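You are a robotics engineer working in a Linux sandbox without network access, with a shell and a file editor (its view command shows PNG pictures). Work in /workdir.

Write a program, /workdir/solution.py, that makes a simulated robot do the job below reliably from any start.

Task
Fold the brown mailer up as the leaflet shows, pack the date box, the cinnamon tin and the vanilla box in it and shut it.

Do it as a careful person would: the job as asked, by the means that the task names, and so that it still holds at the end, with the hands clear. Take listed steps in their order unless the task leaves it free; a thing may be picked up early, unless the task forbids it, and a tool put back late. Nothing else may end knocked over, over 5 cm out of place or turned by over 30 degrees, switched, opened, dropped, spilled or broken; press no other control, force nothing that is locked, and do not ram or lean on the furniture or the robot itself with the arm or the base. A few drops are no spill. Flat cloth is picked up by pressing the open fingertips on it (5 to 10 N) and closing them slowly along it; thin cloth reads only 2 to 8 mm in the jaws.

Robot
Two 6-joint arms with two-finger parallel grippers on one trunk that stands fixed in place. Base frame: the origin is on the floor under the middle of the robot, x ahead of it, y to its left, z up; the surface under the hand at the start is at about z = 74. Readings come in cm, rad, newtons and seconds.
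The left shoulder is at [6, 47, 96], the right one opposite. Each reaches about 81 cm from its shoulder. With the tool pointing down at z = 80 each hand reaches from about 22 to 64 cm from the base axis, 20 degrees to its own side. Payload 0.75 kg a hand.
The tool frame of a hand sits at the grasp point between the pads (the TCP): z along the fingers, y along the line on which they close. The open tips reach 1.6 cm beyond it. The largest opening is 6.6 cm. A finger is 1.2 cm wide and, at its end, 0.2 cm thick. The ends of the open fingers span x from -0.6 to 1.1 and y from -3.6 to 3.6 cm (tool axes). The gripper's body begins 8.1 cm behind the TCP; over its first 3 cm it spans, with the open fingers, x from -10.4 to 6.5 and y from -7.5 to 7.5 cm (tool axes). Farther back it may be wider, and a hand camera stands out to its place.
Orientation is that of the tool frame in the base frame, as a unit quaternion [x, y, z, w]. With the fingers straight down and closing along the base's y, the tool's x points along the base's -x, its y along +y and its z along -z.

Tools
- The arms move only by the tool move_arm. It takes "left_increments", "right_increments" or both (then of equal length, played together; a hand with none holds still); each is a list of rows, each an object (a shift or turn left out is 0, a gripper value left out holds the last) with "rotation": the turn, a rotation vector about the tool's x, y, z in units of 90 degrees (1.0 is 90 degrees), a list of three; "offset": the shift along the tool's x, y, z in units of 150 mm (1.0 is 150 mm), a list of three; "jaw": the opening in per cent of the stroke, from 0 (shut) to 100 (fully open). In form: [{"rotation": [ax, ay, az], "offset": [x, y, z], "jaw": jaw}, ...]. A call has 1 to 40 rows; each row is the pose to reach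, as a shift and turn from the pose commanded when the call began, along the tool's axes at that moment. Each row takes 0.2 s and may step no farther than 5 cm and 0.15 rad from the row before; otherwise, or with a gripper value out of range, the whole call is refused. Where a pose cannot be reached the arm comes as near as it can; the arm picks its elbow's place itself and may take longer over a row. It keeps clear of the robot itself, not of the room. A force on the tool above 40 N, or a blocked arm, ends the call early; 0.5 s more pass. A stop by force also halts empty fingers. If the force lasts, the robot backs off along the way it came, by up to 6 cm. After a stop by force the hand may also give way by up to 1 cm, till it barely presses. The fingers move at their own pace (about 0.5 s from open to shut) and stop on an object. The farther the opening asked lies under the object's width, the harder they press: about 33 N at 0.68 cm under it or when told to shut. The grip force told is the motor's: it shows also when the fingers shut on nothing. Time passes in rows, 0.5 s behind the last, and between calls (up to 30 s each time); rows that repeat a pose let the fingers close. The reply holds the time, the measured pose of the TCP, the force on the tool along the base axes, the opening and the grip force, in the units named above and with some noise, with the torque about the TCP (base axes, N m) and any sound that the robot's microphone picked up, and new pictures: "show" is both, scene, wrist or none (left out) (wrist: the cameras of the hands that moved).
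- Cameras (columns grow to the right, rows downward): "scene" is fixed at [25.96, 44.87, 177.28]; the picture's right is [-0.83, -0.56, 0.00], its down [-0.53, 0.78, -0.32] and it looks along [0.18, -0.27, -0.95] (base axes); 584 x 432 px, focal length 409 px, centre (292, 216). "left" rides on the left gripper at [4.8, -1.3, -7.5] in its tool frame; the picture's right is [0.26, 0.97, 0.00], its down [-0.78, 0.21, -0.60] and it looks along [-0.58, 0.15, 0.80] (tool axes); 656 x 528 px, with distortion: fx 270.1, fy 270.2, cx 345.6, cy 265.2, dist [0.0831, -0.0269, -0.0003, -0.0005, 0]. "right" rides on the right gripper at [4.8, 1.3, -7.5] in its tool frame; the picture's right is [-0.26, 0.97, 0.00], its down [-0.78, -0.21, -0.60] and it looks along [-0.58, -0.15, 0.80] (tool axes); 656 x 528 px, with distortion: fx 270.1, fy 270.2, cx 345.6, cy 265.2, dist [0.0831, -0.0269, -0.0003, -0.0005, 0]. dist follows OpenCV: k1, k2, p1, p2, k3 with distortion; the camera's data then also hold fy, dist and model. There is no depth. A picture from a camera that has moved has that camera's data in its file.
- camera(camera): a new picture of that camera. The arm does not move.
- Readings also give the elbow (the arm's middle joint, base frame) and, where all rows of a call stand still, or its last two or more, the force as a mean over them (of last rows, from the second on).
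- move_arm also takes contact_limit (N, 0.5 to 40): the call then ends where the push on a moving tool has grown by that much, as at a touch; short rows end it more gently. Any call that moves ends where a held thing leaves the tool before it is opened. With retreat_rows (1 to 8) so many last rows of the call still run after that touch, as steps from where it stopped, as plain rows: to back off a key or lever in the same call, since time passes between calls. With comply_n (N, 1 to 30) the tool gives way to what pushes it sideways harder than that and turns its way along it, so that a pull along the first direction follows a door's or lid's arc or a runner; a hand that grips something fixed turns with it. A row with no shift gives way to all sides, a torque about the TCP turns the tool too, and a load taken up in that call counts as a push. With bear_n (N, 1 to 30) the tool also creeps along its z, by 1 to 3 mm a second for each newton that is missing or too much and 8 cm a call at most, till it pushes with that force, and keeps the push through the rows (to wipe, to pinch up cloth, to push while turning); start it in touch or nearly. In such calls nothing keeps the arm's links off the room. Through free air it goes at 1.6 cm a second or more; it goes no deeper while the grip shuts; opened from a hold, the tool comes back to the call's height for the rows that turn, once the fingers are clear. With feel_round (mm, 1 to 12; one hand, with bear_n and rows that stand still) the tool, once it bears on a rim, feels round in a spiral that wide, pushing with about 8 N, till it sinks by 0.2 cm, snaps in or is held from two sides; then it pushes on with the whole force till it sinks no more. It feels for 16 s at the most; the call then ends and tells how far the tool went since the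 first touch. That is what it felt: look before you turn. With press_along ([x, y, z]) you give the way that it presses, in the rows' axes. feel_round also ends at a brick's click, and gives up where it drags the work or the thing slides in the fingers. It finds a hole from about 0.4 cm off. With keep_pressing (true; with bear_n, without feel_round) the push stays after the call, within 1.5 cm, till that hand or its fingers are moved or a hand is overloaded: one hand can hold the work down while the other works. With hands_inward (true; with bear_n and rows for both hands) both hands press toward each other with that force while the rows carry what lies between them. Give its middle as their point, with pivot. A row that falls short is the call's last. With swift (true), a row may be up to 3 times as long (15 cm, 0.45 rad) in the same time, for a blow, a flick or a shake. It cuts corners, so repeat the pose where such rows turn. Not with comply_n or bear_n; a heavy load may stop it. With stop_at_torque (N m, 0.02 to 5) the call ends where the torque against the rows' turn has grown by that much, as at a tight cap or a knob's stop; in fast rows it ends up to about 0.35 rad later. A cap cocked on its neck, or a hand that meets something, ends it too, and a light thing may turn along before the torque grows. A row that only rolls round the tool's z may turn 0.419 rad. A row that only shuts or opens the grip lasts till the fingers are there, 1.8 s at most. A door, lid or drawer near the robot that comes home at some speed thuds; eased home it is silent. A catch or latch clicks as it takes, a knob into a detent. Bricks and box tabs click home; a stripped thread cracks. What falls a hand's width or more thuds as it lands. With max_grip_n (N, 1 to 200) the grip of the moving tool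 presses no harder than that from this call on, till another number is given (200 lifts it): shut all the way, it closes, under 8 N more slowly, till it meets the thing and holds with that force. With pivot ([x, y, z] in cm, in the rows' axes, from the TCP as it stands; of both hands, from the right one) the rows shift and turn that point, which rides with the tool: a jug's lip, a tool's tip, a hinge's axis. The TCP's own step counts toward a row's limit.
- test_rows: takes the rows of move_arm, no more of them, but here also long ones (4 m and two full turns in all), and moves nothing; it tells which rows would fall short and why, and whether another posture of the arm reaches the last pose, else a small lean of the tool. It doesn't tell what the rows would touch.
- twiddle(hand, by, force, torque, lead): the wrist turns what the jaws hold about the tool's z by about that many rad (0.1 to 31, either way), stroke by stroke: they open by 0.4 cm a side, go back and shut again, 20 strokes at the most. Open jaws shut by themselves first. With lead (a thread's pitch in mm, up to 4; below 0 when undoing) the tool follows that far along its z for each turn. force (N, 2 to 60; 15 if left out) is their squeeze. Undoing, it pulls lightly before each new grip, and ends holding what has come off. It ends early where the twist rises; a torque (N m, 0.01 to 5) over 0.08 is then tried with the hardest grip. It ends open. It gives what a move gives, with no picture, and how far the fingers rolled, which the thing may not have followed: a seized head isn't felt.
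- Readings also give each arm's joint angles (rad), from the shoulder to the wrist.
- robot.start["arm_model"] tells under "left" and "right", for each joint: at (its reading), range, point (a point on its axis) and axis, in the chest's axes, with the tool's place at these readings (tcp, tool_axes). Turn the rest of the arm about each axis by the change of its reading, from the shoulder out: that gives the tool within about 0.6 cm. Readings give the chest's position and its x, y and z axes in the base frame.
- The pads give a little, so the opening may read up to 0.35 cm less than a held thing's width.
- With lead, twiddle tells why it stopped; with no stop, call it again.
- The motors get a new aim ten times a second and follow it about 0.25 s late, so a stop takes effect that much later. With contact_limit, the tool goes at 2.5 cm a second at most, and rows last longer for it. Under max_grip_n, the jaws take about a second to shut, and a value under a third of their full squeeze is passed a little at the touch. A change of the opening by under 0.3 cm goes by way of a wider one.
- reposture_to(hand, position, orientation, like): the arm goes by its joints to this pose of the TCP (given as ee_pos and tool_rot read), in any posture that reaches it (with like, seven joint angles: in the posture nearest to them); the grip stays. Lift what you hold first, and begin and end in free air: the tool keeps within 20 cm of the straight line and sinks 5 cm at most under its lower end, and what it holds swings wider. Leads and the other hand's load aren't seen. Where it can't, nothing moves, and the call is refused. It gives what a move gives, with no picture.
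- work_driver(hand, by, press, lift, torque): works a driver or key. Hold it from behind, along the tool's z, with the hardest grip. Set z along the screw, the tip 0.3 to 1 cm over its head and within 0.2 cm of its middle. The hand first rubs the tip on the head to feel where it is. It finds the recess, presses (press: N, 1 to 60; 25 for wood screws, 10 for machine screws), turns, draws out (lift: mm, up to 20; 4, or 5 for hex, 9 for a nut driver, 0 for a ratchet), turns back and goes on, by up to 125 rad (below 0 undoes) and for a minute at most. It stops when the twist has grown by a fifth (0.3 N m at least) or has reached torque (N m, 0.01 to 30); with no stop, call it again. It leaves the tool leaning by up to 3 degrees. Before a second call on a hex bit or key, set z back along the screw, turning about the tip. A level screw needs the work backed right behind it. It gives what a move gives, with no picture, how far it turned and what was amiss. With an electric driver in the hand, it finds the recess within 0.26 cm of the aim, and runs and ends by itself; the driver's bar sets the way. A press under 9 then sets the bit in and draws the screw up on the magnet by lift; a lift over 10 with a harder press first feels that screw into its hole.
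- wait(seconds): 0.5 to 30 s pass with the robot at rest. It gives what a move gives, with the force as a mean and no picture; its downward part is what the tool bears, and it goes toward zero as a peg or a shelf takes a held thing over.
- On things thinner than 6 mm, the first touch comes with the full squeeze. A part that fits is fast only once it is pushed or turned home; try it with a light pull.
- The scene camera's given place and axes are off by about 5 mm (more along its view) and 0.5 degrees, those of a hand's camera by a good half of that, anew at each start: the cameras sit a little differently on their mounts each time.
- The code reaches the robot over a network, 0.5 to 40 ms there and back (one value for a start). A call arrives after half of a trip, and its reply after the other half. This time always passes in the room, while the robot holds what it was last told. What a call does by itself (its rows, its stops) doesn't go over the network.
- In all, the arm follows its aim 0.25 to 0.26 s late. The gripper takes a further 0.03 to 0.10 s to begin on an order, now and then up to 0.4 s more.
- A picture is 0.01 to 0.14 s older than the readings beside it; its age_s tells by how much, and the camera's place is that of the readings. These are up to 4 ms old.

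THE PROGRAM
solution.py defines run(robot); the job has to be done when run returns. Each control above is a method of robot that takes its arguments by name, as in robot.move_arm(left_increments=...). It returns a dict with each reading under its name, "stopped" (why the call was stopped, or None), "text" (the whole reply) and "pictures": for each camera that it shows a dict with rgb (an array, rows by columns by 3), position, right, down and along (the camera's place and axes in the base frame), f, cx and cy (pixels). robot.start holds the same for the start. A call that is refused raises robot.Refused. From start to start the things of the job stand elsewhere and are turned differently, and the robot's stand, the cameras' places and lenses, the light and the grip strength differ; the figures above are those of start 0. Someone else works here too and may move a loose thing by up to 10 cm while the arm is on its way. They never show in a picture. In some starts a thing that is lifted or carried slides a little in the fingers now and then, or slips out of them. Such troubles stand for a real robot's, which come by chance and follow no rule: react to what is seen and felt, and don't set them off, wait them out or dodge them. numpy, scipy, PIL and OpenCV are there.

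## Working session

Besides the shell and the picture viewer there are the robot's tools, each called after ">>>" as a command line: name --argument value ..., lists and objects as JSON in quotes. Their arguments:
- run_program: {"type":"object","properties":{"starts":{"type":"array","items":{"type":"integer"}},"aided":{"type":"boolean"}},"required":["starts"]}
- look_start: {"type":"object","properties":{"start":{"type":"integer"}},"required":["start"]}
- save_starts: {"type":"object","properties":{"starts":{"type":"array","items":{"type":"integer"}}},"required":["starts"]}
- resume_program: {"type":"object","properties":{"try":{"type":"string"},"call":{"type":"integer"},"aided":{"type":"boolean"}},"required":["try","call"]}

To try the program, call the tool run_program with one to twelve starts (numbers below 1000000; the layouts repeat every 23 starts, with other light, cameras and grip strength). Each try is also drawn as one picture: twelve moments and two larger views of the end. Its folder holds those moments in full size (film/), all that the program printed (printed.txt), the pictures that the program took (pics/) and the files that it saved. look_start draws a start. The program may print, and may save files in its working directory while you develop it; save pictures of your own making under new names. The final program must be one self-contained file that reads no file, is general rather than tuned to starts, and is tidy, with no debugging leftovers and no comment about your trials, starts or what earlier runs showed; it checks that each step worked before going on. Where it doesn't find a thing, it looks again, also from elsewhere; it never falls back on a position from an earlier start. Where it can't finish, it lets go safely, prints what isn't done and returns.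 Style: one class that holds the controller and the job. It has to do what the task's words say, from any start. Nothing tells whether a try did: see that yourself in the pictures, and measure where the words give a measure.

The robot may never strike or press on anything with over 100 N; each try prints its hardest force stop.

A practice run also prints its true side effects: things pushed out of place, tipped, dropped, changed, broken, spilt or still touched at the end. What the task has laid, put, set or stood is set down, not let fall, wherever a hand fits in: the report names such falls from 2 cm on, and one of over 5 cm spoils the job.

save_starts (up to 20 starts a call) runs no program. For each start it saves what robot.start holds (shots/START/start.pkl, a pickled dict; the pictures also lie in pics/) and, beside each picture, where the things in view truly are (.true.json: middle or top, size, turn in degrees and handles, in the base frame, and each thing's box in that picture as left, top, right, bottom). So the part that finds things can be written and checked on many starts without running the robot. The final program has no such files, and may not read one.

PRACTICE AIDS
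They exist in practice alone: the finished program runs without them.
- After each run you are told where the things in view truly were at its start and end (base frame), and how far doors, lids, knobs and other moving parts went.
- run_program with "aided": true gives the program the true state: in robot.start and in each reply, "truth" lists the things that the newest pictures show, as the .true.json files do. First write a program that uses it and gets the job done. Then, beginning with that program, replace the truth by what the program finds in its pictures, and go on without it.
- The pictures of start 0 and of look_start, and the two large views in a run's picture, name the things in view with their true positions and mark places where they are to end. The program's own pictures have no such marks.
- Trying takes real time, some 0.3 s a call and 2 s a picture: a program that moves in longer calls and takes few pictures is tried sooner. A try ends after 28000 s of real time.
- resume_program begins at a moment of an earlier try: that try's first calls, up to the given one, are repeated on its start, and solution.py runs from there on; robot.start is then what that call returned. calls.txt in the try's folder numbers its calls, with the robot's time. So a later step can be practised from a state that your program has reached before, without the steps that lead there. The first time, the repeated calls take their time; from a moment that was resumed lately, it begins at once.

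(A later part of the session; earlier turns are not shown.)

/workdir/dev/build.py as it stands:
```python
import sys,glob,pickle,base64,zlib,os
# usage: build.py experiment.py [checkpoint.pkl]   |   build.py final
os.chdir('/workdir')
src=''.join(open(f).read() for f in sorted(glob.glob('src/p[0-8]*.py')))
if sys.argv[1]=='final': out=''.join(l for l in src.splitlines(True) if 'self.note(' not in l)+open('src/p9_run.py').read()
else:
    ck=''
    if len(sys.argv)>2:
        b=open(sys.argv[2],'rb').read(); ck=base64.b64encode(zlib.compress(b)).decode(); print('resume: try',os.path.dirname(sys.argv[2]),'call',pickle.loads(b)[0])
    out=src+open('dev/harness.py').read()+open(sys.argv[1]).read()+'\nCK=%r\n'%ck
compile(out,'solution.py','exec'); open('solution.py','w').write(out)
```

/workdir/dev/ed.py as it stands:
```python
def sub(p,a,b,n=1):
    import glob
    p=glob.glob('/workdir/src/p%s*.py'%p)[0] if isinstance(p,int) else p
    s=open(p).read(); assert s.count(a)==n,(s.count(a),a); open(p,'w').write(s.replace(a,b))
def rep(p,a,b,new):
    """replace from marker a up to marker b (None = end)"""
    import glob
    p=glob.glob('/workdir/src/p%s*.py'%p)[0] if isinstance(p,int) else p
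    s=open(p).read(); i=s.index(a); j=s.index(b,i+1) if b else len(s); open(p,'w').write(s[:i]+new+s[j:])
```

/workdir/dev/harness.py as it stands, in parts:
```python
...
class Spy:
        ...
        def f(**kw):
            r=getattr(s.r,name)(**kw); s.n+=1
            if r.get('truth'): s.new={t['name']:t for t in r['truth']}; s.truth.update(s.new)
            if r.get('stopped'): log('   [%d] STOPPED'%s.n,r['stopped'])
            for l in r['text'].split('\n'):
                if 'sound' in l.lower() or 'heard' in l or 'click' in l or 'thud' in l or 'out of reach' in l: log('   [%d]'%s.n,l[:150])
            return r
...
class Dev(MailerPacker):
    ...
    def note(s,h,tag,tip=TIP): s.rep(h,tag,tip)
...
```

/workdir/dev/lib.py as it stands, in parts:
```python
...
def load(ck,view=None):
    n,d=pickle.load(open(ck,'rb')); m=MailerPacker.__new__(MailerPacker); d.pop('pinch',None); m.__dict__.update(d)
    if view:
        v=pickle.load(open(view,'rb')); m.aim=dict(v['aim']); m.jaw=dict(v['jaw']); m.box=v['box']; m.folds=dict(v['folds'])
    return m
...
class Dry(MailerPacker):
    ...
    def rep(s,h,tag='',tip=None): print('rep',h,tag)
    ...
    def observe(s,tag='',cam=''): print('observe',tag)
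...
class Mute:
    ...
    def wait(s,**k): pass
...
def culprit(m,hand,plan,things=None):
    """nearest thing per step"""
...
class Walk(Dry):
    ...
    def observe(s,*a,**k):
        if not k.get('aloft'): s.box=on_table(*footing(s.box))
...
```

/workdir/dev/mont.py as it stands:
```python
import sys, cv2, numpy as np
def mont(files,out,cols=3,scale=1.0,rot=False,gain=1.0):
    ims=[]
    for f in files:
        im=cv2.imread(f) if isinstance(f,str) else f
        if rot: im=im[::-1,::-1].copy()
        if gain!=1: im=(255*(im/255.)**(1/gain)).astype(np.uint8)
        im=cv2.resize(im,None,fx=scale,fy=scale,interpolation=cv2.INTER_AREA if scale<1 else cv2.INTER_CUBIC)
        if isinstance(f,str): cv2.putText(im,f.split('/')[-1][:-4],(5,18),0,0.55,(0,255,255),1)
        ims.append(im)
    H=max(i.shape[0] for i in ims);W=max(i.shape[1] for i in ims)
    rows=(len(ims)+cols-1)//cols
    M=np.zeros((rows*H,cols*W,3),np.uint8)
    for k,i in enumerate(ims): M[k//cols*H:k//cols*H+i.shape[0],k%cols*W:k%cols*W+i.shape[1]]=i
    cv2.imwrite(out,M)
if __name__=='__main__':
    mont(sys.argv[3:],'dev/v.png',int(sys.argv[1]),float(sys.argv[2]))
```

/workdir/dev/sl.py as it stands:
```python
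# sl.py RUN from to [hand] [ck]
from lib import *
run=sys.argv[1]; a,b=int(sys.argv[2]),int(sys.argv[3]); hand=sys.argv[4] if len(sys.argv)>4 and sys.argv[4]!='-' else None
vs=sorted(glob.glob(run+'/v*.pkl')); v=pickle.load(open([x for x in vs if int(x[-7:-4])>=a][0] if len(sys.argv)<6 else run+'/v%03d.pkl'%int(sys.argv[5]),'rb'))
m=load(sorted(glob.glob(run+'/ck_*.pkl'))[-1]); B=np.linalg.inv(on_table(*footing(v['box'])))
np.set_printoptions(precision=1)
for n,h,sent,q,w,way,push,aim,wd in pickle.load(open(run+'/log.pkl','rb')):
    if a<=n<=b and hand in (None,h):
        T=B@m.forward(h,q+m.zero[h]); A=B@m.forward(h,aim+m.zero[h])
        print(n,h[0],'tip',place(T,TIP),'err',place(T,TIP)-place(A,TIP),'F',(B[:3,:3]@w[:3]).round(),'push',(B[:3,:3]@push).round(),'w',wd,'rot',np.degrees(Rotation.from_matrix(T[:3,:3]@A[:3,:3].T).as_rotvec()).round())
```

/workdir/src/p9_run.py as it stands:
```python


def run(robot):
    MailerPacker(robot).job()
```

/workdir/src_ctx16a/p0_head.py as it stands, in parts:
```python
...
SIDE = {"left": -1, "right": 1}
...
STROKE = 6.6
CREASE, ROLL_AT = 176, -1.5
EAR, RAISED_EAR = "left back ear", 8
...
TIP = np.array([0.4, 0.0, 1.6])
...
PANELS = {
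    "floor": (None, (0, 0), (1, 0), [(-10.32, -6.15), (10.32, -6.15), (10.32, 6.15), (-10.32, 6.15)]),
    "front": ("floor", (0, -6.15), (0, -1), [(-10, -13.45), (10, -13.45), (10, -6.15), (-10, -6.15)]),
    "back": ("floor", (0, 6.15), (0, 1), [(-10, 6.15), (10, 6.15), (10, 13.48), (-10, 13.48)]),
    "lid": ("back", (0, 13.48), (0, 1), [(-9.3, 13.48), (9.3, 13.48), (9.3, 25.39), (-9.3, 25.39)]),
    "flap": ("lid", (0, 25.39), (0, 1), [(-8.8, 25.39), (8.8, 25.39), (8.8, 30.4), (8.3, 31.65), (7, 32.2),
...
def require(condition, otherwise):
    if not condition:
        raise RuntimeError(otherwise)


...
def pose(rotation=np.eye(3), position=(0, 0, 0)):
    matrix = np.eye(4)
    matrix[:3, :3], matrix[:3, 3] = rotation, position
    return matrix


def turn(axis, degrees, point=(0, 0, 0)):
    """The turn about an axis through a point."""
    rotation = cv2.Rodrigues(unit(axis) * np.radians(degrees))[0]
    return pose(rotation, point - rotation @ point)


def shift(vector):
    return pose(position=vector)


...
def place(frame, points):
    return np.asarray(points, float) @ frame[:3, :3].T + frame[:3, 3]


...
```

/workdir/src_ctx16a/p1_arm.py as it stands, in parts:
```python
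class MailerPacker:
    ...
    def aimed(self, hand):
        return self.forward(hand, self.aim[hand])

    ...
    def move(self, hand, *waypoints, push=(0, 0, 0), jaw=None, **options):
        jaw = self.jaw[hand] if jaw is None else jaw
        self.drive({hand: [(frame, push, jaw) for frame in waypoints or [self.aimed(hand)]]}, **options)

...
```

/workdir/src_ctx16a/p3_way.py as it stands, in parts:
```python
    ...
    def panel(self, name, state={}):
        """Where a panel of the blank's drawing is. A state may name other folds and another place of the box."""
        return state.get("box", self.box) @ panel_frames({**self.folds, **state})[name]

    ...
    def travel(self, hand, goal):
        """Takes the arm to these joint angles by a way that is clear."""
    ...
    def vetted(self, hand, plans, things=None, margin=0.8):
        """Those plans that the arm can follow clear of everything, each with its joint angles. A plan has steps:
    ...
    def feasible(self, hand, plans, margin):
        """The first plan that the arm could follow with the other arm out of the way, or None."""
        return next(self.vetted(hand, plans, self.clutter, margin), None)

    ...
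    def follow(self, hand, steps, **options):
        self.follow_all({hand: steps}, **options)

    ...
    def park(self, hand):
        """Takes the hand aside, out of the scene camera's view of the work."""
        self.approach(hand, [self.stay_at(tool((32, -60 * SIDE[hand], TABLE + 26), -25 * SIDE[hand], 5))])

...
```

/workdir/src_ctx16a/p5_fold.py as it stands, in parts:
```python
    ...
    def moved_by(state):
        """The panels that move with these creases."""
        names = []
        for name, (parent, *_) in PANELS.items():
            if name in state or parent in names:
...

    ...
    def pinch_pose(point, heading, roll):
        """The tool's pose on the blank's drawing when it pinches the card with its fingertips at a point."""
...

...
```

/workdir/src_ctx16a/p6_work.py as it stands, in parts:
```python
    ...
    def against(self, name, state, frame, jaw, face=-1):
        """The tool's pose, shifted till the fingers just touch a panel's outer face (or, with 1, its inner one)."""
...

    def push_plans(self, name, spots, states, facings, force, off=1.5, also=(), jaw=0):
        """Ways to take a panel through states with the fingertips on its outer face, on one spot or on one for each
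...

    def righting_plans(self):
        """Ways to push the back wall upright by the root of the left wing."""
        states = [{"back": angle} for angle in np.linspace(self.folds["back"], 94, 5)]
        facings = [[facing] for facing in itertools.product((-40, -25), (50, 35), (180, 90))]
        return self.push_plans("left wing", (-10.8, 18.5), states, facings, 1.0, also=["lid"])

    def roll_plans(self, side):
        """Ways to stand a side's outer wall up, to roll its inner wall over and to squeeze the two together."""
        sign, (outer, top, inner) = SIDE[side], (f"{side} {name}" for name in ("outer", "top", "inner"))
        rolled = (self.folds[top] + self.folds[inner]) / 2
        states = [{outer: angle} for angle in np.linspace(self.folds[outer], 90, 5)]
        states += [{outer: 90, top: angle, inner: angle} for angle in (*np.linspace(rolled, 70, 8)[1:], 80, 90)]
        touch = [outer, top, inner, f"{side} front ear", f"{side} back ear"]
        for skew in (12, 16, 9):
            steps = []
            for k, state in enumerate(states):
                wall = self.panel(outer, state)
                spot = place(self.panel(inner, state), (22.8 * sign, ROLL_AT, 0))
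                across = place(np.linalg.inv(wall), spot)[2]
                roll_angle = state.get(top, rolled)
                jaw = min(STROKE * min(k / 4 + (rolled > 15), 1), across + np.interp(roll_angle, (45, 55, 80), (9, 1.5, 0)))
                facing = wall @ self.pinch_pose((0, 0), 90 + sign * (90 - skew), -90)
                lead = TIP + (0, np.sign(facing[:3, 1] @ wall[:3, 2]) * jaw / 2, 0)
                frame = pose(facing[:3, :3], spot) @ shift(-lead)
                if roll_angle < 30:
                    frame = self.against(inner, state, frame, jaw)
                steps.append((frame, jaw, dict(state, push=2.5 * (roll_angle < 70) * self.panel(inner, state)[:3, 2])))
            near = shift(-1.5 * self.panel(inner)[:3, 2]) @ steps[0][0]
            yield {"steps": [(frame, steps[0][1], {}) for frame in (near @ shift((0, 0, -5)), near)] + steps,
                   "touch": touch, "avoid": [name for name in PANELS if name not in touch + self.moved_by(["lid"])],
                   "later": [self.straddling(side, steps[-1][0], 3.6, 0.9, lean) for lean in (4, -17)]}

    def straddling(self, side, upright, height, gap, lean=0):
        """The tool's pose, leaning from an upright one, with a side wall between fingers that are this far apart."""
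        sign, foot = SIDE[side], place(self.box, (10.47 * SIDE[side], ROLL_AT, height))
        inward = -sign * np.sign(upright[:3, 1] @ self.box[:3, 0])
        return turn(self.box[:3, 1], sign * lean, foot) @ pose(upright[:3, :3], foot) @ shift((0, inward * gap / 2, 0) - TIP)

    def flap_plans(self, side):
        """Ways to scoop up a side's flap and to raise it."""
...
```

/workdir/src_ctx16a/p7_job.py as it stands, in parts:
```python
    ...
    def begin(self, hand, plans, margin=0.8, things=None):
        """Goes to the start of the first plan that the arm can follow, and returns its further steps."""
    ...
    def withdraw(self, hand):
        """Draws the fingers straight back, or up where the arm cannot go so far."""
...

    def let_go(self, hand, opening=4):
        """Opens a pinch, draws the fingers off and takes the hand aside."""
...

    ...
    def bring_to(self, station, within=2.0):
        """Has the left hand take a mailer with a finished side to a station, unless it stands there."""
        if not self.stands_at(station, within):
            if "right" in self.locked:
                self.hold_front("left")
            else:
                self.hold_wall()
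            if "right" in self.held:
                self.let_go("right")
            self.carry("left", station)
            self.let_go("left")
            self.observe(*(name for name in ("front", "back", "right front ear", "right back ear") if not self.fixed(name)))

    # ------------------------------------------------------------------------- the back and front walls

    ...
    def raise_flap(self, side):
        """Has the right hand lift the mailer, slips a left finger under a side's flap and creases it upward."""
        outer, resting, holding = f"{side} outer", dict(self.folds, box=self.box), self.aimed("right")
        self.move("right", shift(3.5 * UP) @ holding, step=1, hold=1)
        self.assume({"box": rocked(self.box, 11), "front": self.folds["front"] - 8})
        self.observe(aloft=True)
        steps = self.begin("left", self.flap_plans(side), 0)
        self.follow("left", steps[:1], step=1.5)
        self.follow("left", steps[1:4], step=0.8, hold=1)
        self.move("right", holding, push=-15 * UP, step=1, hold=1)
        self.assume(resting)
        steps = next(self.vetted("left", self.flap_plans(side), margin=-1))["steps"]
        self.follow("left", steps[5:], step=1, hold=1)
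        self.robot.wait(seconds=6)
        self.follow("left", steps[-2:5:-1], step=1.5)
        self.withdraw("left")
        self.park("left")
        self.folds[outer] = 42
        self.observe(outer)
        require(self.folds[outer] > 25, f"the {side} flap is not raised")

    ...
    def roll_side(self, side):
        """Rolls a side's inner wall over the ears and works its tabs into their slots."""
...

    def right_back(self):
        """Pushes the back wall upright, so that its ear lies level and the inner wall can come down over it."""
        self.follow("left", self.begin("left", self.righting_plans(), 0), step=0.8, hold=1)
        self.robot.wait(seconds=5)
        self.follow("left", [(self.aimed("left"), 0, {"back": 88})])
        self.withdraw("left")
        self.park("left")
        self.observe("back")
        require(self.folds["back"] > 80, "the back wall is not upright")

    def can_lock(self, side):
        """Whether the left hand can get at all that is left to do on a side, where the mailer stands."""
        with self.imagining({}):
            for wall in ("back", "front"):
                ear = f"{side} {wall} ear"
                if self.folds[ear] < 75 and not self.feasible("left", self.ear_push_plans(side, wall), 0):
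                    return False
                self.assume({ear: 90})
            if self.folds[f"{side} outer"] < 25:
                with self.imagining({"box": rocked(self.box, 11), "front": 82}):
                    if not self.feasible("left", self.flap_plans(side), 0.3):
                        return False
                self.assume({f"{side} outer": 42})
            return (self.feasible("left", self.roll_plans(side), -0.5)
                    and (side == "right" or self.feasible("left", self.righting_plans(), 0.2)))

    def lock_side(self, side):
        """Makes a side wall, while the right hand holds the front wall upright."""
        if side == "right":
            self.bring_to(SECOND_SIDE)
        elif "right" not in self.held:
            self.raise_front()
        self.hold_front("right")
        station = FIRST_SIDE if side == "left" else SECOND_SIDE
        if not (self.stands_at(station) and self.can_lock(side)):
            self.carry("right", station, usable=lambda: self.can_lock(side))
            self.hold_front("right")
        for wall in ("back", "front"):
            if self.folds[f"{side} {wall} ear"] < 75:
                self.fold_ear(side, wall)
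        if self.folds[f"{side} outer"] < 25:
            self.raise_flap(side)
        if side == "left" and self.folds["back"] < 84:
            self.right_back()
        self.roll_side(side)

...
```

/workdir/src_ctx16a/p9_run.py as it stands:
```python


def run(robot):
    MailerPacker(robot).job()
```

```bash
cd /workdir/dev; python3 - <<'EOF'
from ed import *
rep(6,"    def righting_plans(self):","    def straddling(",'''    def righting_plans(self):
        """Ways to push the back wall up by the lid. It stays a little short of upright, or the left wing would be
        in the rising side's way."""
        states = [{"back": angle} for angle in np.linspace(self.folds["back"], UPRIGHT + 1.5, 5)]
        facings = [[facing] for facing in itertools.product((-25, -40, -15), (50, 35), (90, 180))]
        return self.push_plans("lid", (-8.2, 16), states, facings, 1.0, also=["left wing", "back"])

    def roll_plans(self, side):
        """Ways to stand a side's outer wall up, to roll its inner wall over and to squeeze the two together.
        The leading finger does both; if the side is curled already, the trailing finger raises it."""
        sign, (outer, top, inner) = SIDE[side], (f"{side} {name}" for name in ("outer", "top", "inner"))
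        rolled = min((self.folds[top] + self.folds[inner]) / 2, 60)
        curled = rolled > 25
        states = [{outer: angle, top: rolled, inner: rolled} for angle in np.linspace(self.folds[outer], 90, 5)]
        states += [{outer: 90, top: angle, inner: angle} for angle in (*np.linspace(rolled, 70, 8)[1:], 80, 90)]
        touch = [outer, top, inner, f"{side} front ear", f"{side} back ear"]
        for skew in (12, 16, 9):
            steps = []
            for k, state in enumerate(states):
                wall, flap = self.panel(outer, state), self.panel(inner, state)
                facing = wall @ self.pinch_pose((0, 0), 90 + sign * (90 - skew), -90)
                leading = np.sign(facing[:3, 1] @ wall[:3, 2]) / 2
                spot = place(flap, (22.8 * sign, ROLL_AT, 0))
                height, _, across = place(np.linalg.inv(wall), spot)
                spare = 0.2 if curled else np.interp(state[top], (45, 55, 80), (9, 1.5, 0))
                jaw = min(STROKE * min(k / 4 + curled, 1), across + spare)
                frame = pose(facing[:3, :3], spot) @ shift(-TIP - (0, leading * jaw, 0))
                if curled and (k < 5 or abs(height) > 16.6):
                    jaw, leaning = STROKE, turn(wall[:3, 1], -15 * sign) @ facing
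                    frame = pose(leaning[:3, :3], place(wall, (16.2 * sign, ROLL_AT, 0))) @ shift((0, leading * jaw, 0) - TIP)
                elif state[top] < 30:
                    frame = self.against(inner, state, frame, jaw)
                steps.append((frame, jaw, dict(state, push=2.5 * (state[top] < 70 and not curled) * flap[:3, 2])))
            near = shift(-1.2 * self.panel(outer if curled else inner)[:3, 2] * (1 - curled / 2)) @ steps[0][0]
            yield {"steps": [(frame, steps[0][1], {}) for frame in (near @ shift((0, 0, -5)), near)] + steps,
                   "touch": touch, "avoid": [name for name in PANELS if name not in touch + self.moved_by(["lid"])],
                   "later": [self.straddling(side, steps[-1][0], 3.6, 0.9, lean) for lean in (4, -17)]}

''')
sub(0,"CREASE, ROLL_AT = 176, -1.5","CREASE, UPRIGHT, ROLL_AT = 176, 86, -1.5")
sub(7,'''        self.follow("left", [(self.aimed("left"), 0, {"back": 88})])
''','''        self.follow("left", [(self.aimed("left"), 0, {"back": UPRIGHT})])
''')
sub(7,'''        self.observe(outer)
        require(self.folds[outer] > 25''','''        self.observe(outer, "back")
        require(self.folds[outer] > 25''')
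sub(7,'''self.folds["back"] < 84:''','''self.folds["back"] < UPRIGHT - 2:''')
EOF
cat > t42.py <<'EOF'
from lib import *
np.set_printoptions(precision=1)
for s,n in ((72,200),(72,237),(79,224),(80,238),(69,225),(78,310),(73,233)):
    run=f'../runs/070_start{s}'; f=[v for v in sorted(glob.glob(run+'/v*.pkl')) if int(v[-7:-4])>=n][0]; m=load(sorted(glob.glob(run+'/ck_*.pkl'))[0],f)
    print(s,f[-8:],{k:round(m.folds[k]) for k in ('back','left outer','left top','left inner')},bool(m.feasible('left',m.righting_plans(),0.2)))
    m.folds['back']=86
    p=next(m.roll_plans('left')); print('  ',culprit(m,'left',p))
    if s in (72,):
        B=np.linalg.inv(m.box)
        for fr,j,st in p['steps']: print('     ',place(B@fr,TIP+(0,j/2,0)),place(B@fr,TIP-(0,j/2,0)),'jaw %.1f'%j,(B@fr)[:3,2],{k[5:]:round(a) for k,a in st.items() if k!='push'})
EOF
OMP_NUM_THREADS=1 python3 t42.py
```

```text
72 v200.pkl {'back': 81, 'left outer': 42, 'left top': 0, 'left inner': 0} True
   lee 0.17 things 5.8 | things 4.5 | Linner 5.0 | Linner 5.0 | Linner 5.0 | Linner 5.0 | flap 3.7 | flap 1.0 | flap 0.8 | flap 0.7 | flap 0.6 | lid 0.5 | Lwing 0.3 | Lwing 0.2 | lid 0.2 | Lwing 0.1
      [-25.1  -2.5   9.7] [-25.1  -2.5   9.7] jaw 0.0 [ 0.7  0.2 -0.7] {}
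      [-21.4  -1.5   6.5] [-21.4  -1.5   6.5] jaw 0.0 [ 0.7  0.2 -0.7] {}
      [-20.6  -1.5   7.4] [-20.6  -1.5   7.4] jaw 0.0 [ 0.7  0.2 -0.7] {'outer': 42, 'top': 0, 'inner': 0}
      [-20.2  -1.5   8.4] [-18.9  -1.5   9.3] jaw 1.6 [ 0.6  0.2 -0.8] {'outer': 54, 'top': 0, 'inner': 0}
      [-19.8  -1.5   9.6] [-16.8  -1.5  10.9] jaw 3.3 [ 0.4  0.2 -0.9] {'outer': 66, 'top': 0, 'inner': 0}
      [-19.3  -1.5  11. ] [-14.4  -1.5  12. ] jaw 4.9 [ 0.2  0.2 -1. ] {'outer': 78, 'top': 0, 'inner': 0}
      [-18.5  -1.5  12.6] [-11.9  -1.5  12.6] jaw 6.6 [ 0.   0.2 -1. ] {'outer': 90, 'top': 0, 'inner': 0}
      [-15.7  -1.5  12.5] [-9.1 -1.5 12.5] jaw 6.6 [ 0.   0.2 -1. ] {'outer': 90, 'top': 10, 'inner': 10}
      [-14.1  -1.5  11.8] [-7.5 -1.5 11.8] jaw 6.6 [ 0.   0.2 -1. ] {'outer': 90, 'top': 20, 'inner': 20}
      [-12.8  -1.5  10.4] [-6.2 -1.5 10.4] jaw 6.6 [ 0.   0.2 -1. ] {'outer': 90, 'top': 30, 'inner': 30}
      [-12.1  -1.5   8.9] [-5.5 -1.5  8.9] jaw 6.6 [ 0.   0.2 -1. ] {'outer': 90, 'top': 40, 'inner': 40}
      [-12.   -1.5   7.3] [-5.4 -1.5  7.3] jaw 6.6 [ 0.   0.2 -1. ] {'outer': 90, 'top': 50, 'inner': 50}
      [-11.7  -1.5   5.7] [-5.8 -1.5  5.7] jaw 5.9 [ 0.   0.2 -1. ] {'outer': 90, 'top': 60, 'inner': 60}
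      [-11.1  -1.5   4.3] [-6.7 -1.5  4.3] jaw 4.4 [ 0.   0.2 -1. ] {'outer': 90, 'top': 70, 'inner': 70}
      [-10.5  -1.5   3.4] [-8.  -1.5  3.4] jaw 2.5 [ 0.   0.2 -1. ] {'outer': 90, 'top': 80, 'inner': 80}
      [-10.5  -1.5   3. ] [-9.5 -1.5  3. ] jaw 1.0 [ 0.   0.2 -1. ] {'outer': 90, 'top': 90, 'inner': 90}
72 v237.pkl {'back': 82, 'left outer': 54, 'left top': 15, 'left inner': 82} True
   lee 0.14 front 4.0 | Lwing 0.8 | Lwing 1.0 | Lwing 0.4 | lid 0.3 | lid 0.3 | lid 0.2 | lid 0.2 | lid 0.2 | Lwing 0.3 | Lwing 0.3 | Lwing 0.3 | lid 0.3 | Lwing 0.2 | lid 0.2 | Lwing 0.1
      [-16.1  -2.5   9. ] [-9.9 -2.5 11.4] jaw 6.6 [ 0.3  0.2 -0.9] {}
      [-14.4  -1.5   4.5] [-8.2 -1.5  6.8] jaw 6.6 [ 0.3  0.2 -0.9] {}
      [-13.9  -1.5   4.8] [-7.7 -1.5  7.2] jaw 6.6 [ 0.3  0.2 -0.9] {'outer': 54, 'top': 49, 'inner': 49}
      [-13.1  -1.5   5.3] [-6.7 -1.5  6.7] jaw 6.6 [ 0.2  0.2 -1. ] {'outer': 63, 'top': 49, 'inner': 49}
      [-12.3  -1.5   5.7] [-5.7 -1.5  6. ] jaw 6.6 [ 0.   0.2 -1. ] {'outer': 72, 'top': 49, 'inner': 49}
      [-11.4  -1.5   5.9] [-4.8 -1.5  5.2] jaw 6.6 [-0.1  0.2 -1. ] {'outer': 81, 'top': 49, 'inner': 49}
      [-10.5  -1.5   6. ] [-4.1 -1.5  4.3] jaw 6.6 [-0.3  0.2 -0.9] {'outer': 90, 'top': 49, 'inner': 49}
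      [-10.5  -1.5   6. ] [-4.1 -1.5  4.3] jaw 6.6 [-0.3  0.2 -0.9] {'outer': 90, 'top': 52, 'inner': 52}
      [-10.5  -1.5   6. ] [-4.1 -1.5  4.3] jaw 6.6 [-0.3  0.2 -0.9] {'outer': 90, 'top': 55, 'inner': 55}
      [-10.7  -1.5   6. ] [-5.6 -1.5  6. ] jaw 5.0 [ 0.   0.2 -1. ] {'outer': 90, 'top': 58, 'inner': 58}
      [-10.7  -1.5   5.6] [-5.8 -1.5  5.6] jaw 4.8 [ 0.   0.2 -1. ] {'outer': 90, 'top': 61, 'inner': 61}
      [-10.7  -1.5   5.1] [-6.1 -1.5  5.1] jaw 4.6 [ 0.   0.2 -1. ] {'outer': 90, 'top': 64, 'inner': 64}
      [-10.7  -1.5   4.7] [-6.4 -1.5  4.7] jaw 4.3 [ 0.   0.2 -1. ] {'outer': 90, 'top': 67, 'inner': 67}
      [-10.7  -1.5   4.3] [-6.7 -1.5  4.3] jaw 4.0 [ 0.   0.2 -1. ] {'outer': 90, 'top': 70, 'inner': 70}
      [-10.7  -1.5   3.4] [-8.  -1.5  3.4] jaw 2.7 [ 0.   0.2 -1. ] {'outer': 90, 'top': 80, 'inner': 80}
      [-10.7  -1.5   3. ] [-9.5 -1.5  3. ] jaw 1.2 [ 0.   0.2 -1. ] {'outer': 90, 'top': 90, 'inner': 90}
79 v224.pkl {'back': 73, 'left outer': 51, 'left top': 26, 'left inner': 66} True
   lee 0.19 front 4.1 | Lwing 0.7 | Lwing 0.9 | Lwing 0.5 | Lwing 0.2 | lid 0.3 | lid 0.2 | lid 0.2 | lid 0.2 | Lwing 0.4 | Lwing 0.3 | Lwing 0.3 | Lwing 0.2 | Lwing 0.2 | Lwing 0.1 | Lwing 0.0
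80 v238.pkl {'back': 81, 'left outer': 57, 'left top': -18, 'left inner': 111} True
   lee 0.17 front 3.9 | Lwing 0.8 | Lwing 0.9 | Lwing 0.3 | lid 0.3 | lid 0.3 | lid 0.2 | lid 0.2 | lid 0.2 | Lwing 0.4 | Lwing 0.3 | Lwing 0.3 | lid 0.3 | Lwing 0.2 | lid 0.2 | Lwing 0.1
69 v225.pkl {'back': 82, 'left outer': 47, 'left top': 83, 'left inner': 22} True
   lee 0.06 front 4.1 | Lwing 1.1 | Lwing 1.3 | Lwing 0.8 | Lwing 0.4 | lid 0.3 | lid 0.2 | lid 0.2 | Lwing 0.3 | Lwing 0.3 | Lwing 0.3 | Lwing 0.4 | lid 0.2 | Lwing 0.2 | lid 0.2 | Lwing 0.1
78 v310.pkl {'back': 81, 'left outer': 52, 'left top': 15, 'left inner': 87} True
   lee 0.17 front 4.0 | Lwing 0.9 | Lwing 1.1 | Lwing 0.5 | lid 0.3 | lid 0.3 | lid 0.2 | lid 0.2 | Lwing 0.4 | lid 0.3 | Lwing 0.3 | Lwing 0.3 | lid 0.3 | Lwing 0.2 | lid 0.2 | Lwing 0.1
73 v233.pkl {'back': 82, 'left outer': 48, 'left top': 84, 'left inner': 19} True
   lee 0.13 front 4.1 | Lwing 1.1 | Lwing 1.2 | Lwing 0.8 | Lwing 0.4 | lid 0.3 | lid 0.2 | lid 0.2 | Lwing 0.4 | lid 0.3 | Lwing 0.3 | Lwing 0.4 | lid 0.3 | Lwing 0.2 | lid 0.2 | Lwing 0.1
```

```bash
cd /workdir/dev; python3 - <<'EOF'
from ed import *
sub(6,"turn(wall[:3, 1], -15 * sign) @ facing","turn(wall[:3, 1], 15 * sign) @ facing")
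sub(6,'''near = shift(-1.2 * self.panel(outer if curled else inner)[:3, 2] * (1 - curled / 2)) @ steps[0][0]''','''near = shift(-(0.8 * self.panel(outer) if curled else 1.5 * self.panel(inner))[:3, 2]) @ steps[0][0]''')
EOF
OMP_NUM_THREADS=1 python3 t42.py | sed -n '19,50p'
cat > e1.py <<'EOF'
def experiment(m):
    m.observe('left outer','back'); m.peek('start')
    m.right_back(); m.peek('righted')
    m.roll_side('left'); m.peek('rolled')
EOF
cd ..; python3 dev/build.py dev/e1.py runs/070_start72/ck_c200.pkl
```

```text
72 v237.pkl {'back': 82, 'left outer': 54, 'left top': 15, 'left inner': 82} True
   lee 0.11 front 5.4 | Lwing 3.9 | Lwing 3.7 | Lwing 2.5 | Lwing 1.6 | Lwing 1.1 | lid 0.4 | lid 0.4 | lid 0.4 | Lwing 0.3 | Lwing 0.3 | Lwing 0.3 | lid 0.3 | Lwing 0.2 | lid 0.2 | Lwing 0.1
      [-18.3  -2.5   7.4] [-14.2  -2.5  12.6] jaw 6.6 [ 0.8  0.2 -0.6] {}
      [-14.5  -1.5   4.4] [-10.4  -1.5   9.5] jaw 6.6 [ 0.8  0.2 -0.6] {}
      [-13.9  -1.5   4.8] [-9.7 -1.5  9.9] jaw 6.6 [ 0.8  0.2 -0.6] {'outer': 54, 'top': 49, 'inner': 49}
      [-13.1  -1.5   5.3] [-8.2 -1.5  9.7] jaw 6.6 [ 0.7  0.2 -0.7] {'outer': 63, 'top': 49, 'inner': 49}
      [-12.3  -1.5   5.7] [-6.7 -1.5  9.3] jaw 6.6 [ 0.5  0.2 -0.8] {'outer': 72, 'top': 49, 'inner': 49}
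      [-11.4  -1.5   5.9] [-5.4 -1.5  8.6] jaw 6.6 [ 0.4  0.2 -0.9] {'outer': 81, 'top': 49, 'inner': 49}
      [-10.5  -1.5   6. ] [-4.1 -1.5  7.7] jaw 6.6 [ 0.3  0.2 -0.9] {'outer': 90, 'top': 49, 'inner': 49}
      [-10.5  -1.5   6. ] [-4.1 -1.5  7.7] jaw 6.6 [ 0.3  0.2 -0.9] {'outer': 90, 'top': 52, 'inner': 52}
      [-10.5  -1.5   6. ] [-4.1 -1.5  7.7] jaw 6.6 [ 0.3  0.2 -0.9] {'outer': 90, 'top': 55, 'inner': 55}
      [-10.7  -1.5   6. ] [-5.6 -1.5  6. ] jaw 5.0 [ 0.   0.2 -1. ] {'outer': 90, 'top': 58, 'inner': 58}
      [-10.7  -1.5   5.6] [-5.8 -1.5  5.6] jaw 4.8 [ 0.   0.2 -1. ] {'outer': 90, 'top': 61, 'inner': 61}
      [-10.7  -1.5   5.1] [-6.1 -1.5  5.1] jaw 4.6 [ 0.   0.2 -1. ] {'outer': 90, 'top': 64, 'inner': 64}
      [-10.7  -1.5   4.7] [-6.4 -1.5  4.7] jaw 4.3 [ 0.   0.2 -1. ] {'outer': 90, 'top': 67, 'inner': 67}
      [-10.7  -1.5   4.3] [-6.7 -1.5  4.3] jaw 4.0 [ 0.   0.2 -1. ] {'outer': 90, 'top': 70, 'inner': 70}
      [-10.7  -1.5   3.4] [-8.  -1.5  3.4] jaw 2.7 [ 0.   0.2 -1. ] {'outer': 90, 'top': 80, 'inner': 80}
      [-10.7  -1.5   3. ] [-9.5 -1.5  3. ] jaw 1.2 [ 0.   0.2 -1. ] {'outer': 90, 'top': 90, 'inner': 90}
79 v224.pkl {'back': 73, 'left outer': 51, 'left top': 26, 'left inner': 66} True
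   lee 0.08 front 5.7 | front 4.3 | Lwing 4.1 | Lwing 2.6 | Lwing 1.6 | Lwing 1.0 | lid 0.4 | lid 0.4 | lid 0.4 | Lwing 0.4 | Lwing 0.3 | Lwing 0.3 | Lwing 0.2 | Lwing 0.2 | Lwing 0.1 | Lwing 0.0
80 v238.pkl {'back': 81, 'left outer': 57, 'left top': -18, 'left inner': 111} True
   lee 0.06 front 5.2 | Lwing 3.5 | Lwing 3.3 | Lwing 2.3 | Lwing 1.5 | Lwing 1.1 | lid 0.4 | lid 0.4 | lid 0.4 | Lwing 0.4 | Lwing 0.3 | Lwing 0.3 | lid 0.3 | Lwing 0.2 | lid 0.2 | Lwing 0.1
69 v225.pkl {'back': 82, 'left outer': 47, 'left top': 83, 'left inner': 22} True
   lee 0.06 front 6.2 | front 4.5 | front 4.4 | Lwing 3.2 | Lwing 1.9 | Lwing 1.2 | lid 0.4 | lid 0.4 | Lwing 0.3 | Lwing 0.3 | Lwing 0.3 | Lwing 0.4 | lid 0.2 | Lwing 0.2 | lid 0.2 | Lwing 0.1
78 v310.pkl {'back': 81, 'left outer': 52, 'left top': 15, 'left inner': 87} True
   lee 0.05 front 5.6 | front 4.3 | Lwing 4.1 | Lwing 2.7 | Lwing 1.7 | Lwing 1.2 | lid 0.4 | lid 0.4 | Lwing 0.4 | lid 0.3 | Lwing 0.3 | Lwing 0.3 | lid 0.3 | Lwing 0.2 | lid 0.2 | Lwing 0.1
73 v233.pkl {'back': 82, 'left outer': 48, 'left top': 84, 'left inner': 19} True
   lee 0.10 things 5.6 | front 4.4 | front 4.4 | Lwing 3.1 | Lwing 1.9 | Lwing 1.2 | lid 0.4 | lid 0.4 | Lwing 0.4 | lid 0.3 | Lwing 0.3 | Lwing 0.4 | lid 0.3 | Lwing 0.2 | lid 0.2 | Lwing 0.1
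resume: try runs/070_start72 call 200
```

>>> resume_program --try "runs/070_start72" --call 200 --aided true

```text
start 72: the program ran to its end; ended at 400 s after 36 calls; force stops 0; side effects: kit box front is still touched; picture: runs/072_start72/film.png
truly, at the start (base frame, cm): brown mailer middle [27.9, 23.3, 74.1], turned -86.0 degrees; date box middle [44.2, -33.7, 76.4], turned -3.0 degrees; brown mailer inside top [28.3, 23.3, 74.3], turned -86.0 degrees; cinnamon tin middle [44.2, -25.2, 76.4], turned 0.0 degrees; vanilla box middle [44.2, -17.5, 76.4], turned 3.0 degrees; brown mailer right back ear middle [38.3, 11.2, 74.1], turned to 0.0 degrees (shut 90.0, open 0.0); brown mailer right outer wall middle [28.8, 9.3, 74.1], turned to 0.0 degrees (shut 90.0, open 0.0); brown mailer right wall top middle [29.0, 5.3, 74.1], turned to 0.0 degrees (shut 90.0, open 0.0); brown mailer right inner wall middle [29.3, 1.4, 74.1], turned to 0.0 degrees (shut 90.0, open 0.0); brown mailer back wall middle [37.7, 23.9, 74.1], turned to -0.0 degrees (shut 90.0, open 0.0); brown mailer right lid wing middle [48.0, 12.6, 74.1], turned to 0.0 degrees (shut 90.0, open 0.0); brown mailer right front ear middle [19.0, 9.9, 74.1], turned to -0.0 degrees (shut 90.0, open 0.0); goods board middle [44.2, -25.7, 74.8], turned 0.0 degrees; brown mailer lid middle [47.3, 24.5, 74.1], turned to -0.0 degrees (shut 90.0, open 0.0); brown mailer front wall middle [18.1, 22.6, 74.1], turned to 0.0 degrees (shut 90.0, open 0.0); brown mailer left back ear middle [36.7, 36.6, 74.1], turned to 0.0 degrees (shut 90.0, open 0.0)
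truly, at the end (base frame, cm): brown mailer middle [38.7, 20.8, 74.2], turned -92.0 degrees; date box middle [44.2, -33.7, 76.4], turned -3.0 degrees; brown mailer inside top [39.1, 20.8, 74.3], turned -92.0 degrees; cinnamon tin middle [44.2, -25.2, 76.4], turned 0.0 degrees; vanilla box middle [44.2, -17.5, 76.4], turned 3.0 degrees; brown mailer right front ear middle [32.2, 8.2, 77.7], turned to 0.8 degrees (shut 90.0, open 0.0); brown mailer front wall middle [32.5, 21.0, 77.8], turned to 89.7 degrees (shut 90.0, open 0.0); brown mailer right outer wall middle [38.3, 6.8, 74.2], turned to 0.6 degrees (shut 90.0, open 0.0); brown mailer right wall top middle [38.1, 2.8, 74.2], turned to -0.2 degrees (shut 90.0, open 0.0); brown mailer right back ear middle [45.5, 7.9, 77.6], turned to -14.7 degrees (shut 90.0, open 0.0); brown mailer back wall middle [45.2, 20.6, 77.8], turned to 83.8 degrees (shut 90.0, open 0.0); brown mailer right lid wing middle [45.8, 8.7, 87.4], turned to 1.0 degrees (shut 90.0, open 0.0); brown mailer right inner wall middle [38.0, -1.1, 74.3], turned to -0.1 degrees (shut 90.0, open 0.0); brown mailer lid middle [46.2, 20.6, 87.4], turned to 0.1 degrees (shut 90.0, open 0.0); brown mailer left front ear middle [35.6, 30.9, 77.7], turned to 89.6 degrees (shut 90.0, open 0.0); brown mailer left inner wall middle [39.0, 32.3, 81.8], turned to 63.8 degrees (shut 90.0, open 0.0)
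truly, parts that move: brown mailer right back ear turns from 90 (shut) to 0 (open) degrees: 0 at the start, -14.7 to 0 on the way, -14.7 at the end; brown mailer right outer wall turns from 90 (shut) to 0 (open) degrees: 0 at the start, 0 to 0.7 on the way, 0.6 at the end; brown mailer right wall top turns from 90 (shut) to 0 (open) degrees: 0 at the start, -0.2 to 0 on the way, -0.2 at the end; brown mailer right inner wall turns from 90 (shut) to 0 (open) degrees: 0 at the start, -0.1 to 0 on the way, -0.1 at the end; brown mailer back wall turns from 90 (shut) to 0 (open) degrees: -0 at the start, -0 to 91.6 on the way, 83.8 at the end; brown mailer right lid wing turns from 90 (shut) to 0 (open) degrees: 0 at the start, 0 to 1 on the way, 1 at the end; brown mailer right front ear turns from 90 (shut) to 0 (open) degrees: -0 at the start, -0 to 0.8 on the way, 0.8 at the end; brown mailer lid turns from 90 (shut) to 0 (open) degrees: -0 at the start, -0 to 0.1 on the way, 0.1 at the end
```

```bash
cd /workdir; cut -c1-230 runs/072_start72/log.txt | sed 's/ floor\[.*//'
```

```text
   [202] experiment (38.6 20.7 -91) moved [0.4 0.4 0. ] [0. 0. 0.] back=82 Louter=43
   [203] t=339.3 peek start front=91 Rbackear=-15 back=81 Lfrontear=96 Lbackear=88
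   [217] right_back (38.6 20.9 -91) moved [-0.1  0.   0. ] [0. 0. 0.] back=92
   [218] t=365.7 peek righted front=91 Rbackear=-15 back=92 Lfrontear=96 Lbackear=88
   [228] heard: click, click
   [229] rolled: clicks 2 l tip [-10.   -1.4   3.6] err [0.1 0.1 0. ] F [1.7 3.5 0.7] w 0.8
   [235] roll_side (38.6 20.9 -91) moved [0. 0. 0.] [ 0.  0. -1.] back=84 Louter=90 Ltop=79 Linner=100  ERR [ 0.   0.  -0.1] [0. 0. 0.] Lfrontear 90 not 97 Linner 109 not 100
   [236] t=396.3 peek rolled front=90 Rbackear=-15 back=84
```

```bash
cd /workdir/dev; OMP_NUM_THREADS=1 python3 sl.py ../runs/072_start72 203 232 left | cut -c1-150; cat > e1.py <<'EOF'
def experiment(m):
    m.observe('left outer','back'); m.peek('start')
    for a in (82,83,84,85,86,87,88):
        states=[{"back":x} for x in (78,a)]
        facings=[[(-25,50,180)]]
        plan=next(m.vetted('left',m.push_plans("lid",(-8.2,16),states,facings,1.0,also=["left wing","back"]),margin=-1))
        if a==82:
            m.move('left',jaw=0); m.travel('left',plan['chain'][0])
        m.follow('left',plan['steps'][1:],step=0.4,hold=1); m.note('left','at %d'%a); m.peek('pushing')
        m.follow('left',plan['steps'][1:2],step=0.8,hold=1); m.robot.wait(seconds=3); m.peek('released')
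EOF
cd ..; python3 dev/build.py dev/e1.py runs/070_start72/ck_c200.pkl
```

```text
resume: try runs/070_start72 call 200Traceback (most recent call last):
  File "/workdir/dev/sl.py", line 5, in <module>
    m=load(sorted(glob.glob(run+'/ck_*.pkl'))[-1]); B=np.linalg.inv(on_table(*footing(v['box'])))
           ~~~~~~~~~~~~~~~~~~~~~~~~~~~~~~~~~~^^^^
IndexError: list index out of range
```

>>> resume_program --try "runs/070_start72" --call 200 --aided true

```text
start 72: the program ran to its end; ended at 402 s after 41 calls; force stops 0; side effects: kit box front is still touched; picture: runs/073_start72/film.png
truly, at the start (base frame, cm): brown mailer middle [27.9, 23.3, 74.1], turned -86.0 degrees; date box middle [44.2, -33.7, 76.4], turned -3.0 degrees; brown mailer inside top [28.3, 23.3, 74.3], turned -86.0 degrees; cinnamon tin middle [44.2, -25.2, 76.4], turned 0.0 degrees; vanilla box middle [44.2, -17.5, 76.4], turned 3.0 degrees; brown mailer right back ear middle [38.3, 11.2, 74.1], turned to 0.0 degrees (shut 90.0, open 0.0); brown mailer right outer wall middle [28.8, 9.3, 74.1], turned to 0.0 degrees (shut 90.0, open 0.0); brown mailer right wall top middle [29.0, 5.3, 74.1], turned to 0.0 degrees (shut 90.0, open 0.0); brown mailer right inner wall middle [29.3, 1.4, 74.1], turned to 0.0 degrees (shut 90.0, open 0.0); brown mailer back wall middle [37.7, 23.9, 74.1], turned to -0.0 degrees (shut 90.0, open 0.0); brown mailer right lid wing middle [48.0, 12.6, 74.1], turned to 0.0 degrees (shut 90.0, open 0.0); brown mailer right front ear middle [19.0, 9.9, 74.1], turned to -0.0 degrees (shut 90.0, open 0.0); goods board middle [44.2, -25.7, 74.8], turned 0.0 degrees; brown mailer lid middle [47.3, 24.5, 74.1], turned to -0.0 degrees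 (shut 90.0, open 0.0); brown mailer front wall middle [18.1, 22.6, 74.1], turned to 0.0 degrees (shut 90.0, open 0.0); brown mailer left back ear middle [36.7, 36.6, 74.1], turned to 0.0 degrees (shut 90.0, open 0.0)
truly, at the end (base frame, cm): brown mailer middle [38.5, 20.9, 74.2], turned -91.0 degrees; date box middle [44.2, -33.7, 76.4], turned -3.0 degrees; brown mailer inside top [38.9, 20.9, 74.3], turned -91.0 degrees; cinnamon tin middle [44.2, -25.2, 76.4], turned 0.0 degrees; vanilla box middle [44.2, -17.5, 76.4], turned 3.0 degrees; brown mailer right front ear middle [32.2, 8.2, 77.7], turned to 0.8 degrees (shut 90.0, open 0.0); brown mailer left lid wing middle [44.3, 32.7, 87.4], turned to 1.5 degrees (shut 90.0, open 0.0); brown mailer front wall middle [32.4, 21.0, 77.8], turned to 90.3 degrees (shut 90.0, open 0.0); brown mailer left back ear middle [42.0, 30.9, 77.6], turned to 88.1 degrees (shut 90.0, open 0.0); brown mailer right outer wall middle [38.3, 6.9, 74.2], turned to 0.4 degrees (shut 90.0, open 0.0); brown mailer lid middle [44.2, 20.8, 87.4], turned to 0.2 degrees (shut 90.0, open 0.0); brown mailer back wall middle [44.5, 20.8, 77.8], turned to 92.2 degrees (shut 90.0, open 0.0); brown mailer right wall top middle [38.2, 2.9, 74.2], turned to -0.2 degrees (shut 90.0, open 0.0); brown mailer left wall top middle [38.8, 37.0, 79.2], turned to 1.2 degrees (shut 90.0, open 0.0); brown mailer left outer wall middle [38.8, 34.0, 76.6], turned to 41.2 degrees (shut 90.0, open 0.0); brown mailer right back ear middle [45.0, 8.1, 77.7], turned to -14.7 degrees (shut 90.0, open 0.0)
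truly, parts that move: brown mailer right back ear turns from 90 (shut) to 0 (open) degrees: 0 at the start, -14.7 to 0 on the way, -14.7 at the end; brown mailer right outer wall turns from 90 (shut) to 0 (open) degrees: 0 at the start, 0 to 0.5 on the way, 0.4 at the end; brown mailer right wall top turns from 90 (shut) to 0 (open) degrees: 0 at the start, -0.2 to 0 on the way, -0.2 at the end; brown mailer right inner wall turns from 90 (shut) to 0 (open) degrees: 0 at the start, -0.1 to 0 on the way, -0.1 at the end; brown mailer back wall turns from 90 (shut) to 0 (open) degrees: -0 at the start, -0 to 92.2 on the way, 92.2 at the end; brown mailer right lid wing turns from 90 (shut) to 0 (open) degrees: 0 at the start, 0 to 1 on the way, 1 at the end; brown mailer right front ear turns from 90 (shut) to 0 (open) degrees: -0 at the start, -0 to 0.8 on the way, 0.8 at the end; brown mailer lid turns from 90 (shut) to 0 (open) degrees: -0 at the start, -0 to 0.2 on the way, 0.2 at the end
```

```bash
cd /workdir; cut -c1-230 runs/073_start72/log.txt | sed 's/ floor\[.*\] lid/ lid/'
```

```text
   [202] experiment (38.6 20.7 -91) moved [0.4 0.4 0. ] [0. 0. 0.] back=82 Louter=43
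   [203] t=339.3 peek start front=91 Rbackear=-15 back=81 Lfrontear=96 Lbackear=88 lid[-0.   8.1 13.3]
   [207] at 82 l tip [-8.4  8.2  9.4] err [-0.2 -0.2 -0.4] F [-0.5  3.8 -1.3] w 0.02
   [208] t=350.6 peek pushing Lbackear=88 front=91 back=86 Louter=41 lid[-0.1  7.  13.4]
   [211] t=351.9 peek released front=91 Lbackear=88 back=86 Louter=41 Rbackear=-15 lid[-0.1  7.  13.4]
   [212] at 83 l tip [-8.3  8.   9.4] err [-0.1 -0.2 -0.4] F [-1.   3.6 -1.9] w 0.02
   [213] t=357.9 peek pushing Lbackear=88 front=91 back=87 Louter=41 lid[-0.1  6.6 13.4]
   [216] t=359.5 peek released front=91 Lbackear=88 back=87 Louter=41 Rbackear=-15 lid[-0.1  6.6 13.4]
   [217] at 84 l tip [-8.3  7.7  9.5] err [-0.1 -0.2 -0.4] F [-1.6  2.5 -1. ] w 0.02
   [218] t=365.4 peek pushing Lbackear=88 front=91 Louter=41 back=89 lid[-0.1  6.3 13.4]
   [221] t=367.0 peek released front=91 Lbackear=88 back=89 Louter=41 Rbackear=-15 lid[-0.2  6.3 13.4]
   [222] at 85 l tip [-8.4  7.5  9.5] err [-0.2 -0.2 -0.4] F [-0.6  4.  -0.8] w 0.02
   [223] t=373.1 peek pushing Lbackear=88 front=91 Louter=41 back=90 Lfrontear=96 lid[-0.2  6.1 13.5]
   [226] t=374.7 peek released front=91 Lbackear=88 back=90 Louter=41 Rbackear=-15 lid[-0.2  6.1 13.5]
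   [227] at 86 l tip [-8.3  7.4  9.6] err [-0.1 -0.2 -0.4] F [-0.4  3.4 -1.7] w 0.02
   [228] t=380.9 peek pushing Lbackear=88 front=91 Louter=41 back=91 Lfrontear=96 lid[-0.2  5.9 13.5]
   [231] t=382.4 peek released front=90 Lbackear=88 back=91 Louter=41 Rbackear=-15 lid[-0.2  5.9 13.4]
   [232] at 87 l tip [-8.3  7.1  9.6] err [-0.1 -0.2 -0.4] F [-0.7  4.2 -1.4] w 0.02
   [233] t=388.8 peek pushing Lbackear=88 front=90 Louter=41 back=92 Lfrontear=96 lid[-0.2  5.6 13.4]
   [236] t=390.6 peek released front=90 Lbackear=88 back=92 Louter=41 Rbackear=-15 lid[-0.3  5.6 13.4]
   [237] at 88 l tip [-8.3  7.   9.5] err [-0.1 -0.2 -0.4] F [-0.4  3.9 -1.2] w 0.02
   [238] t=396.9 peek pushing Lbackear=88 front=90 Louter=41 back=92 Lfrontear=96 lid[-0.3  5.5 13.4]
   [241] t=398.7 peek released front=90 Lbackear=88 back=92 Louter=41 Rbackear=-15 lid[-0.3  5.6 13.4]
```

```bash
cd /workdir/dev; python3 - <<'EOF'
from ed import *
rep(6,"    def righting_plans(self):","    def roll_plans(",'''    def righting_plans(self):
        """Ways to push the back wall up by the lid, in small steps."""
        states = [{"back": angle} for angle in np.arange(min(self.folds["back"], UPRIGHT) - 6, UPRIGHT + 3, 1.5)]
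        facings = [[facing] for facing in itertools.product((-40, -25, -15), (50, 35), (90, 180))]
        return self.push_plans("lid", (-8.2, 16), states, facings, 1.0, also=["left wing", "back"])

''')
rep(7,"    def right_back(self):","    def can_lock(",'''    def right_back(self):
        """Pushes the back wall up till its ear lies low enough for the inner wall to come down over it. It is left
        a little short of upright, or the wing would be in the rising side's way."""
        for frame, *_ in self.begin("left", self.righting_plans(), 0):
            if self.folds["back"] < UPRIGHT - 0.7:
                self.move("left", frame, step=0.8, hold=1)
                self.observe("back")
        self.withdraw("left")
        self.park("left")
        self.observe("back")
        require(self.folds["back"] > UPRIGHT - 4, "the back wall is not upright")

''')
sub(7,'''        self.let_go("left")
        self.observe(*creases)
''','''        self.let_go("left")
        self.robot.wait(seconds=6)
        self.observe(*creases)
''')
sub('/workdir/dev/sl.py',"m=load(sorted(glob.glob(run+'/ck_*.pkl'))[-1])","m=load(sorted(glob.glob(run+'/ck_*.pkl') or glob.glob('../runs/*_'+run.split('_')[-1]+'/ck_*.pkl'))[-1])")
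EOF
cat > e1.py <<'EOF'
def experiment(m):
    m.observe('left outer','back'); m.peek('start')
    m.right_back(); m.peek('righted')
    m.roll_side('left'); m.locked=[]; m.peek('rolled',('scene','left'))
EOF
cd ..; python3 dev/build.py dev/e1.py runs/070_start72/ck_c200.pkl
```

```text
resume: try runs/070_start72 call 200
```

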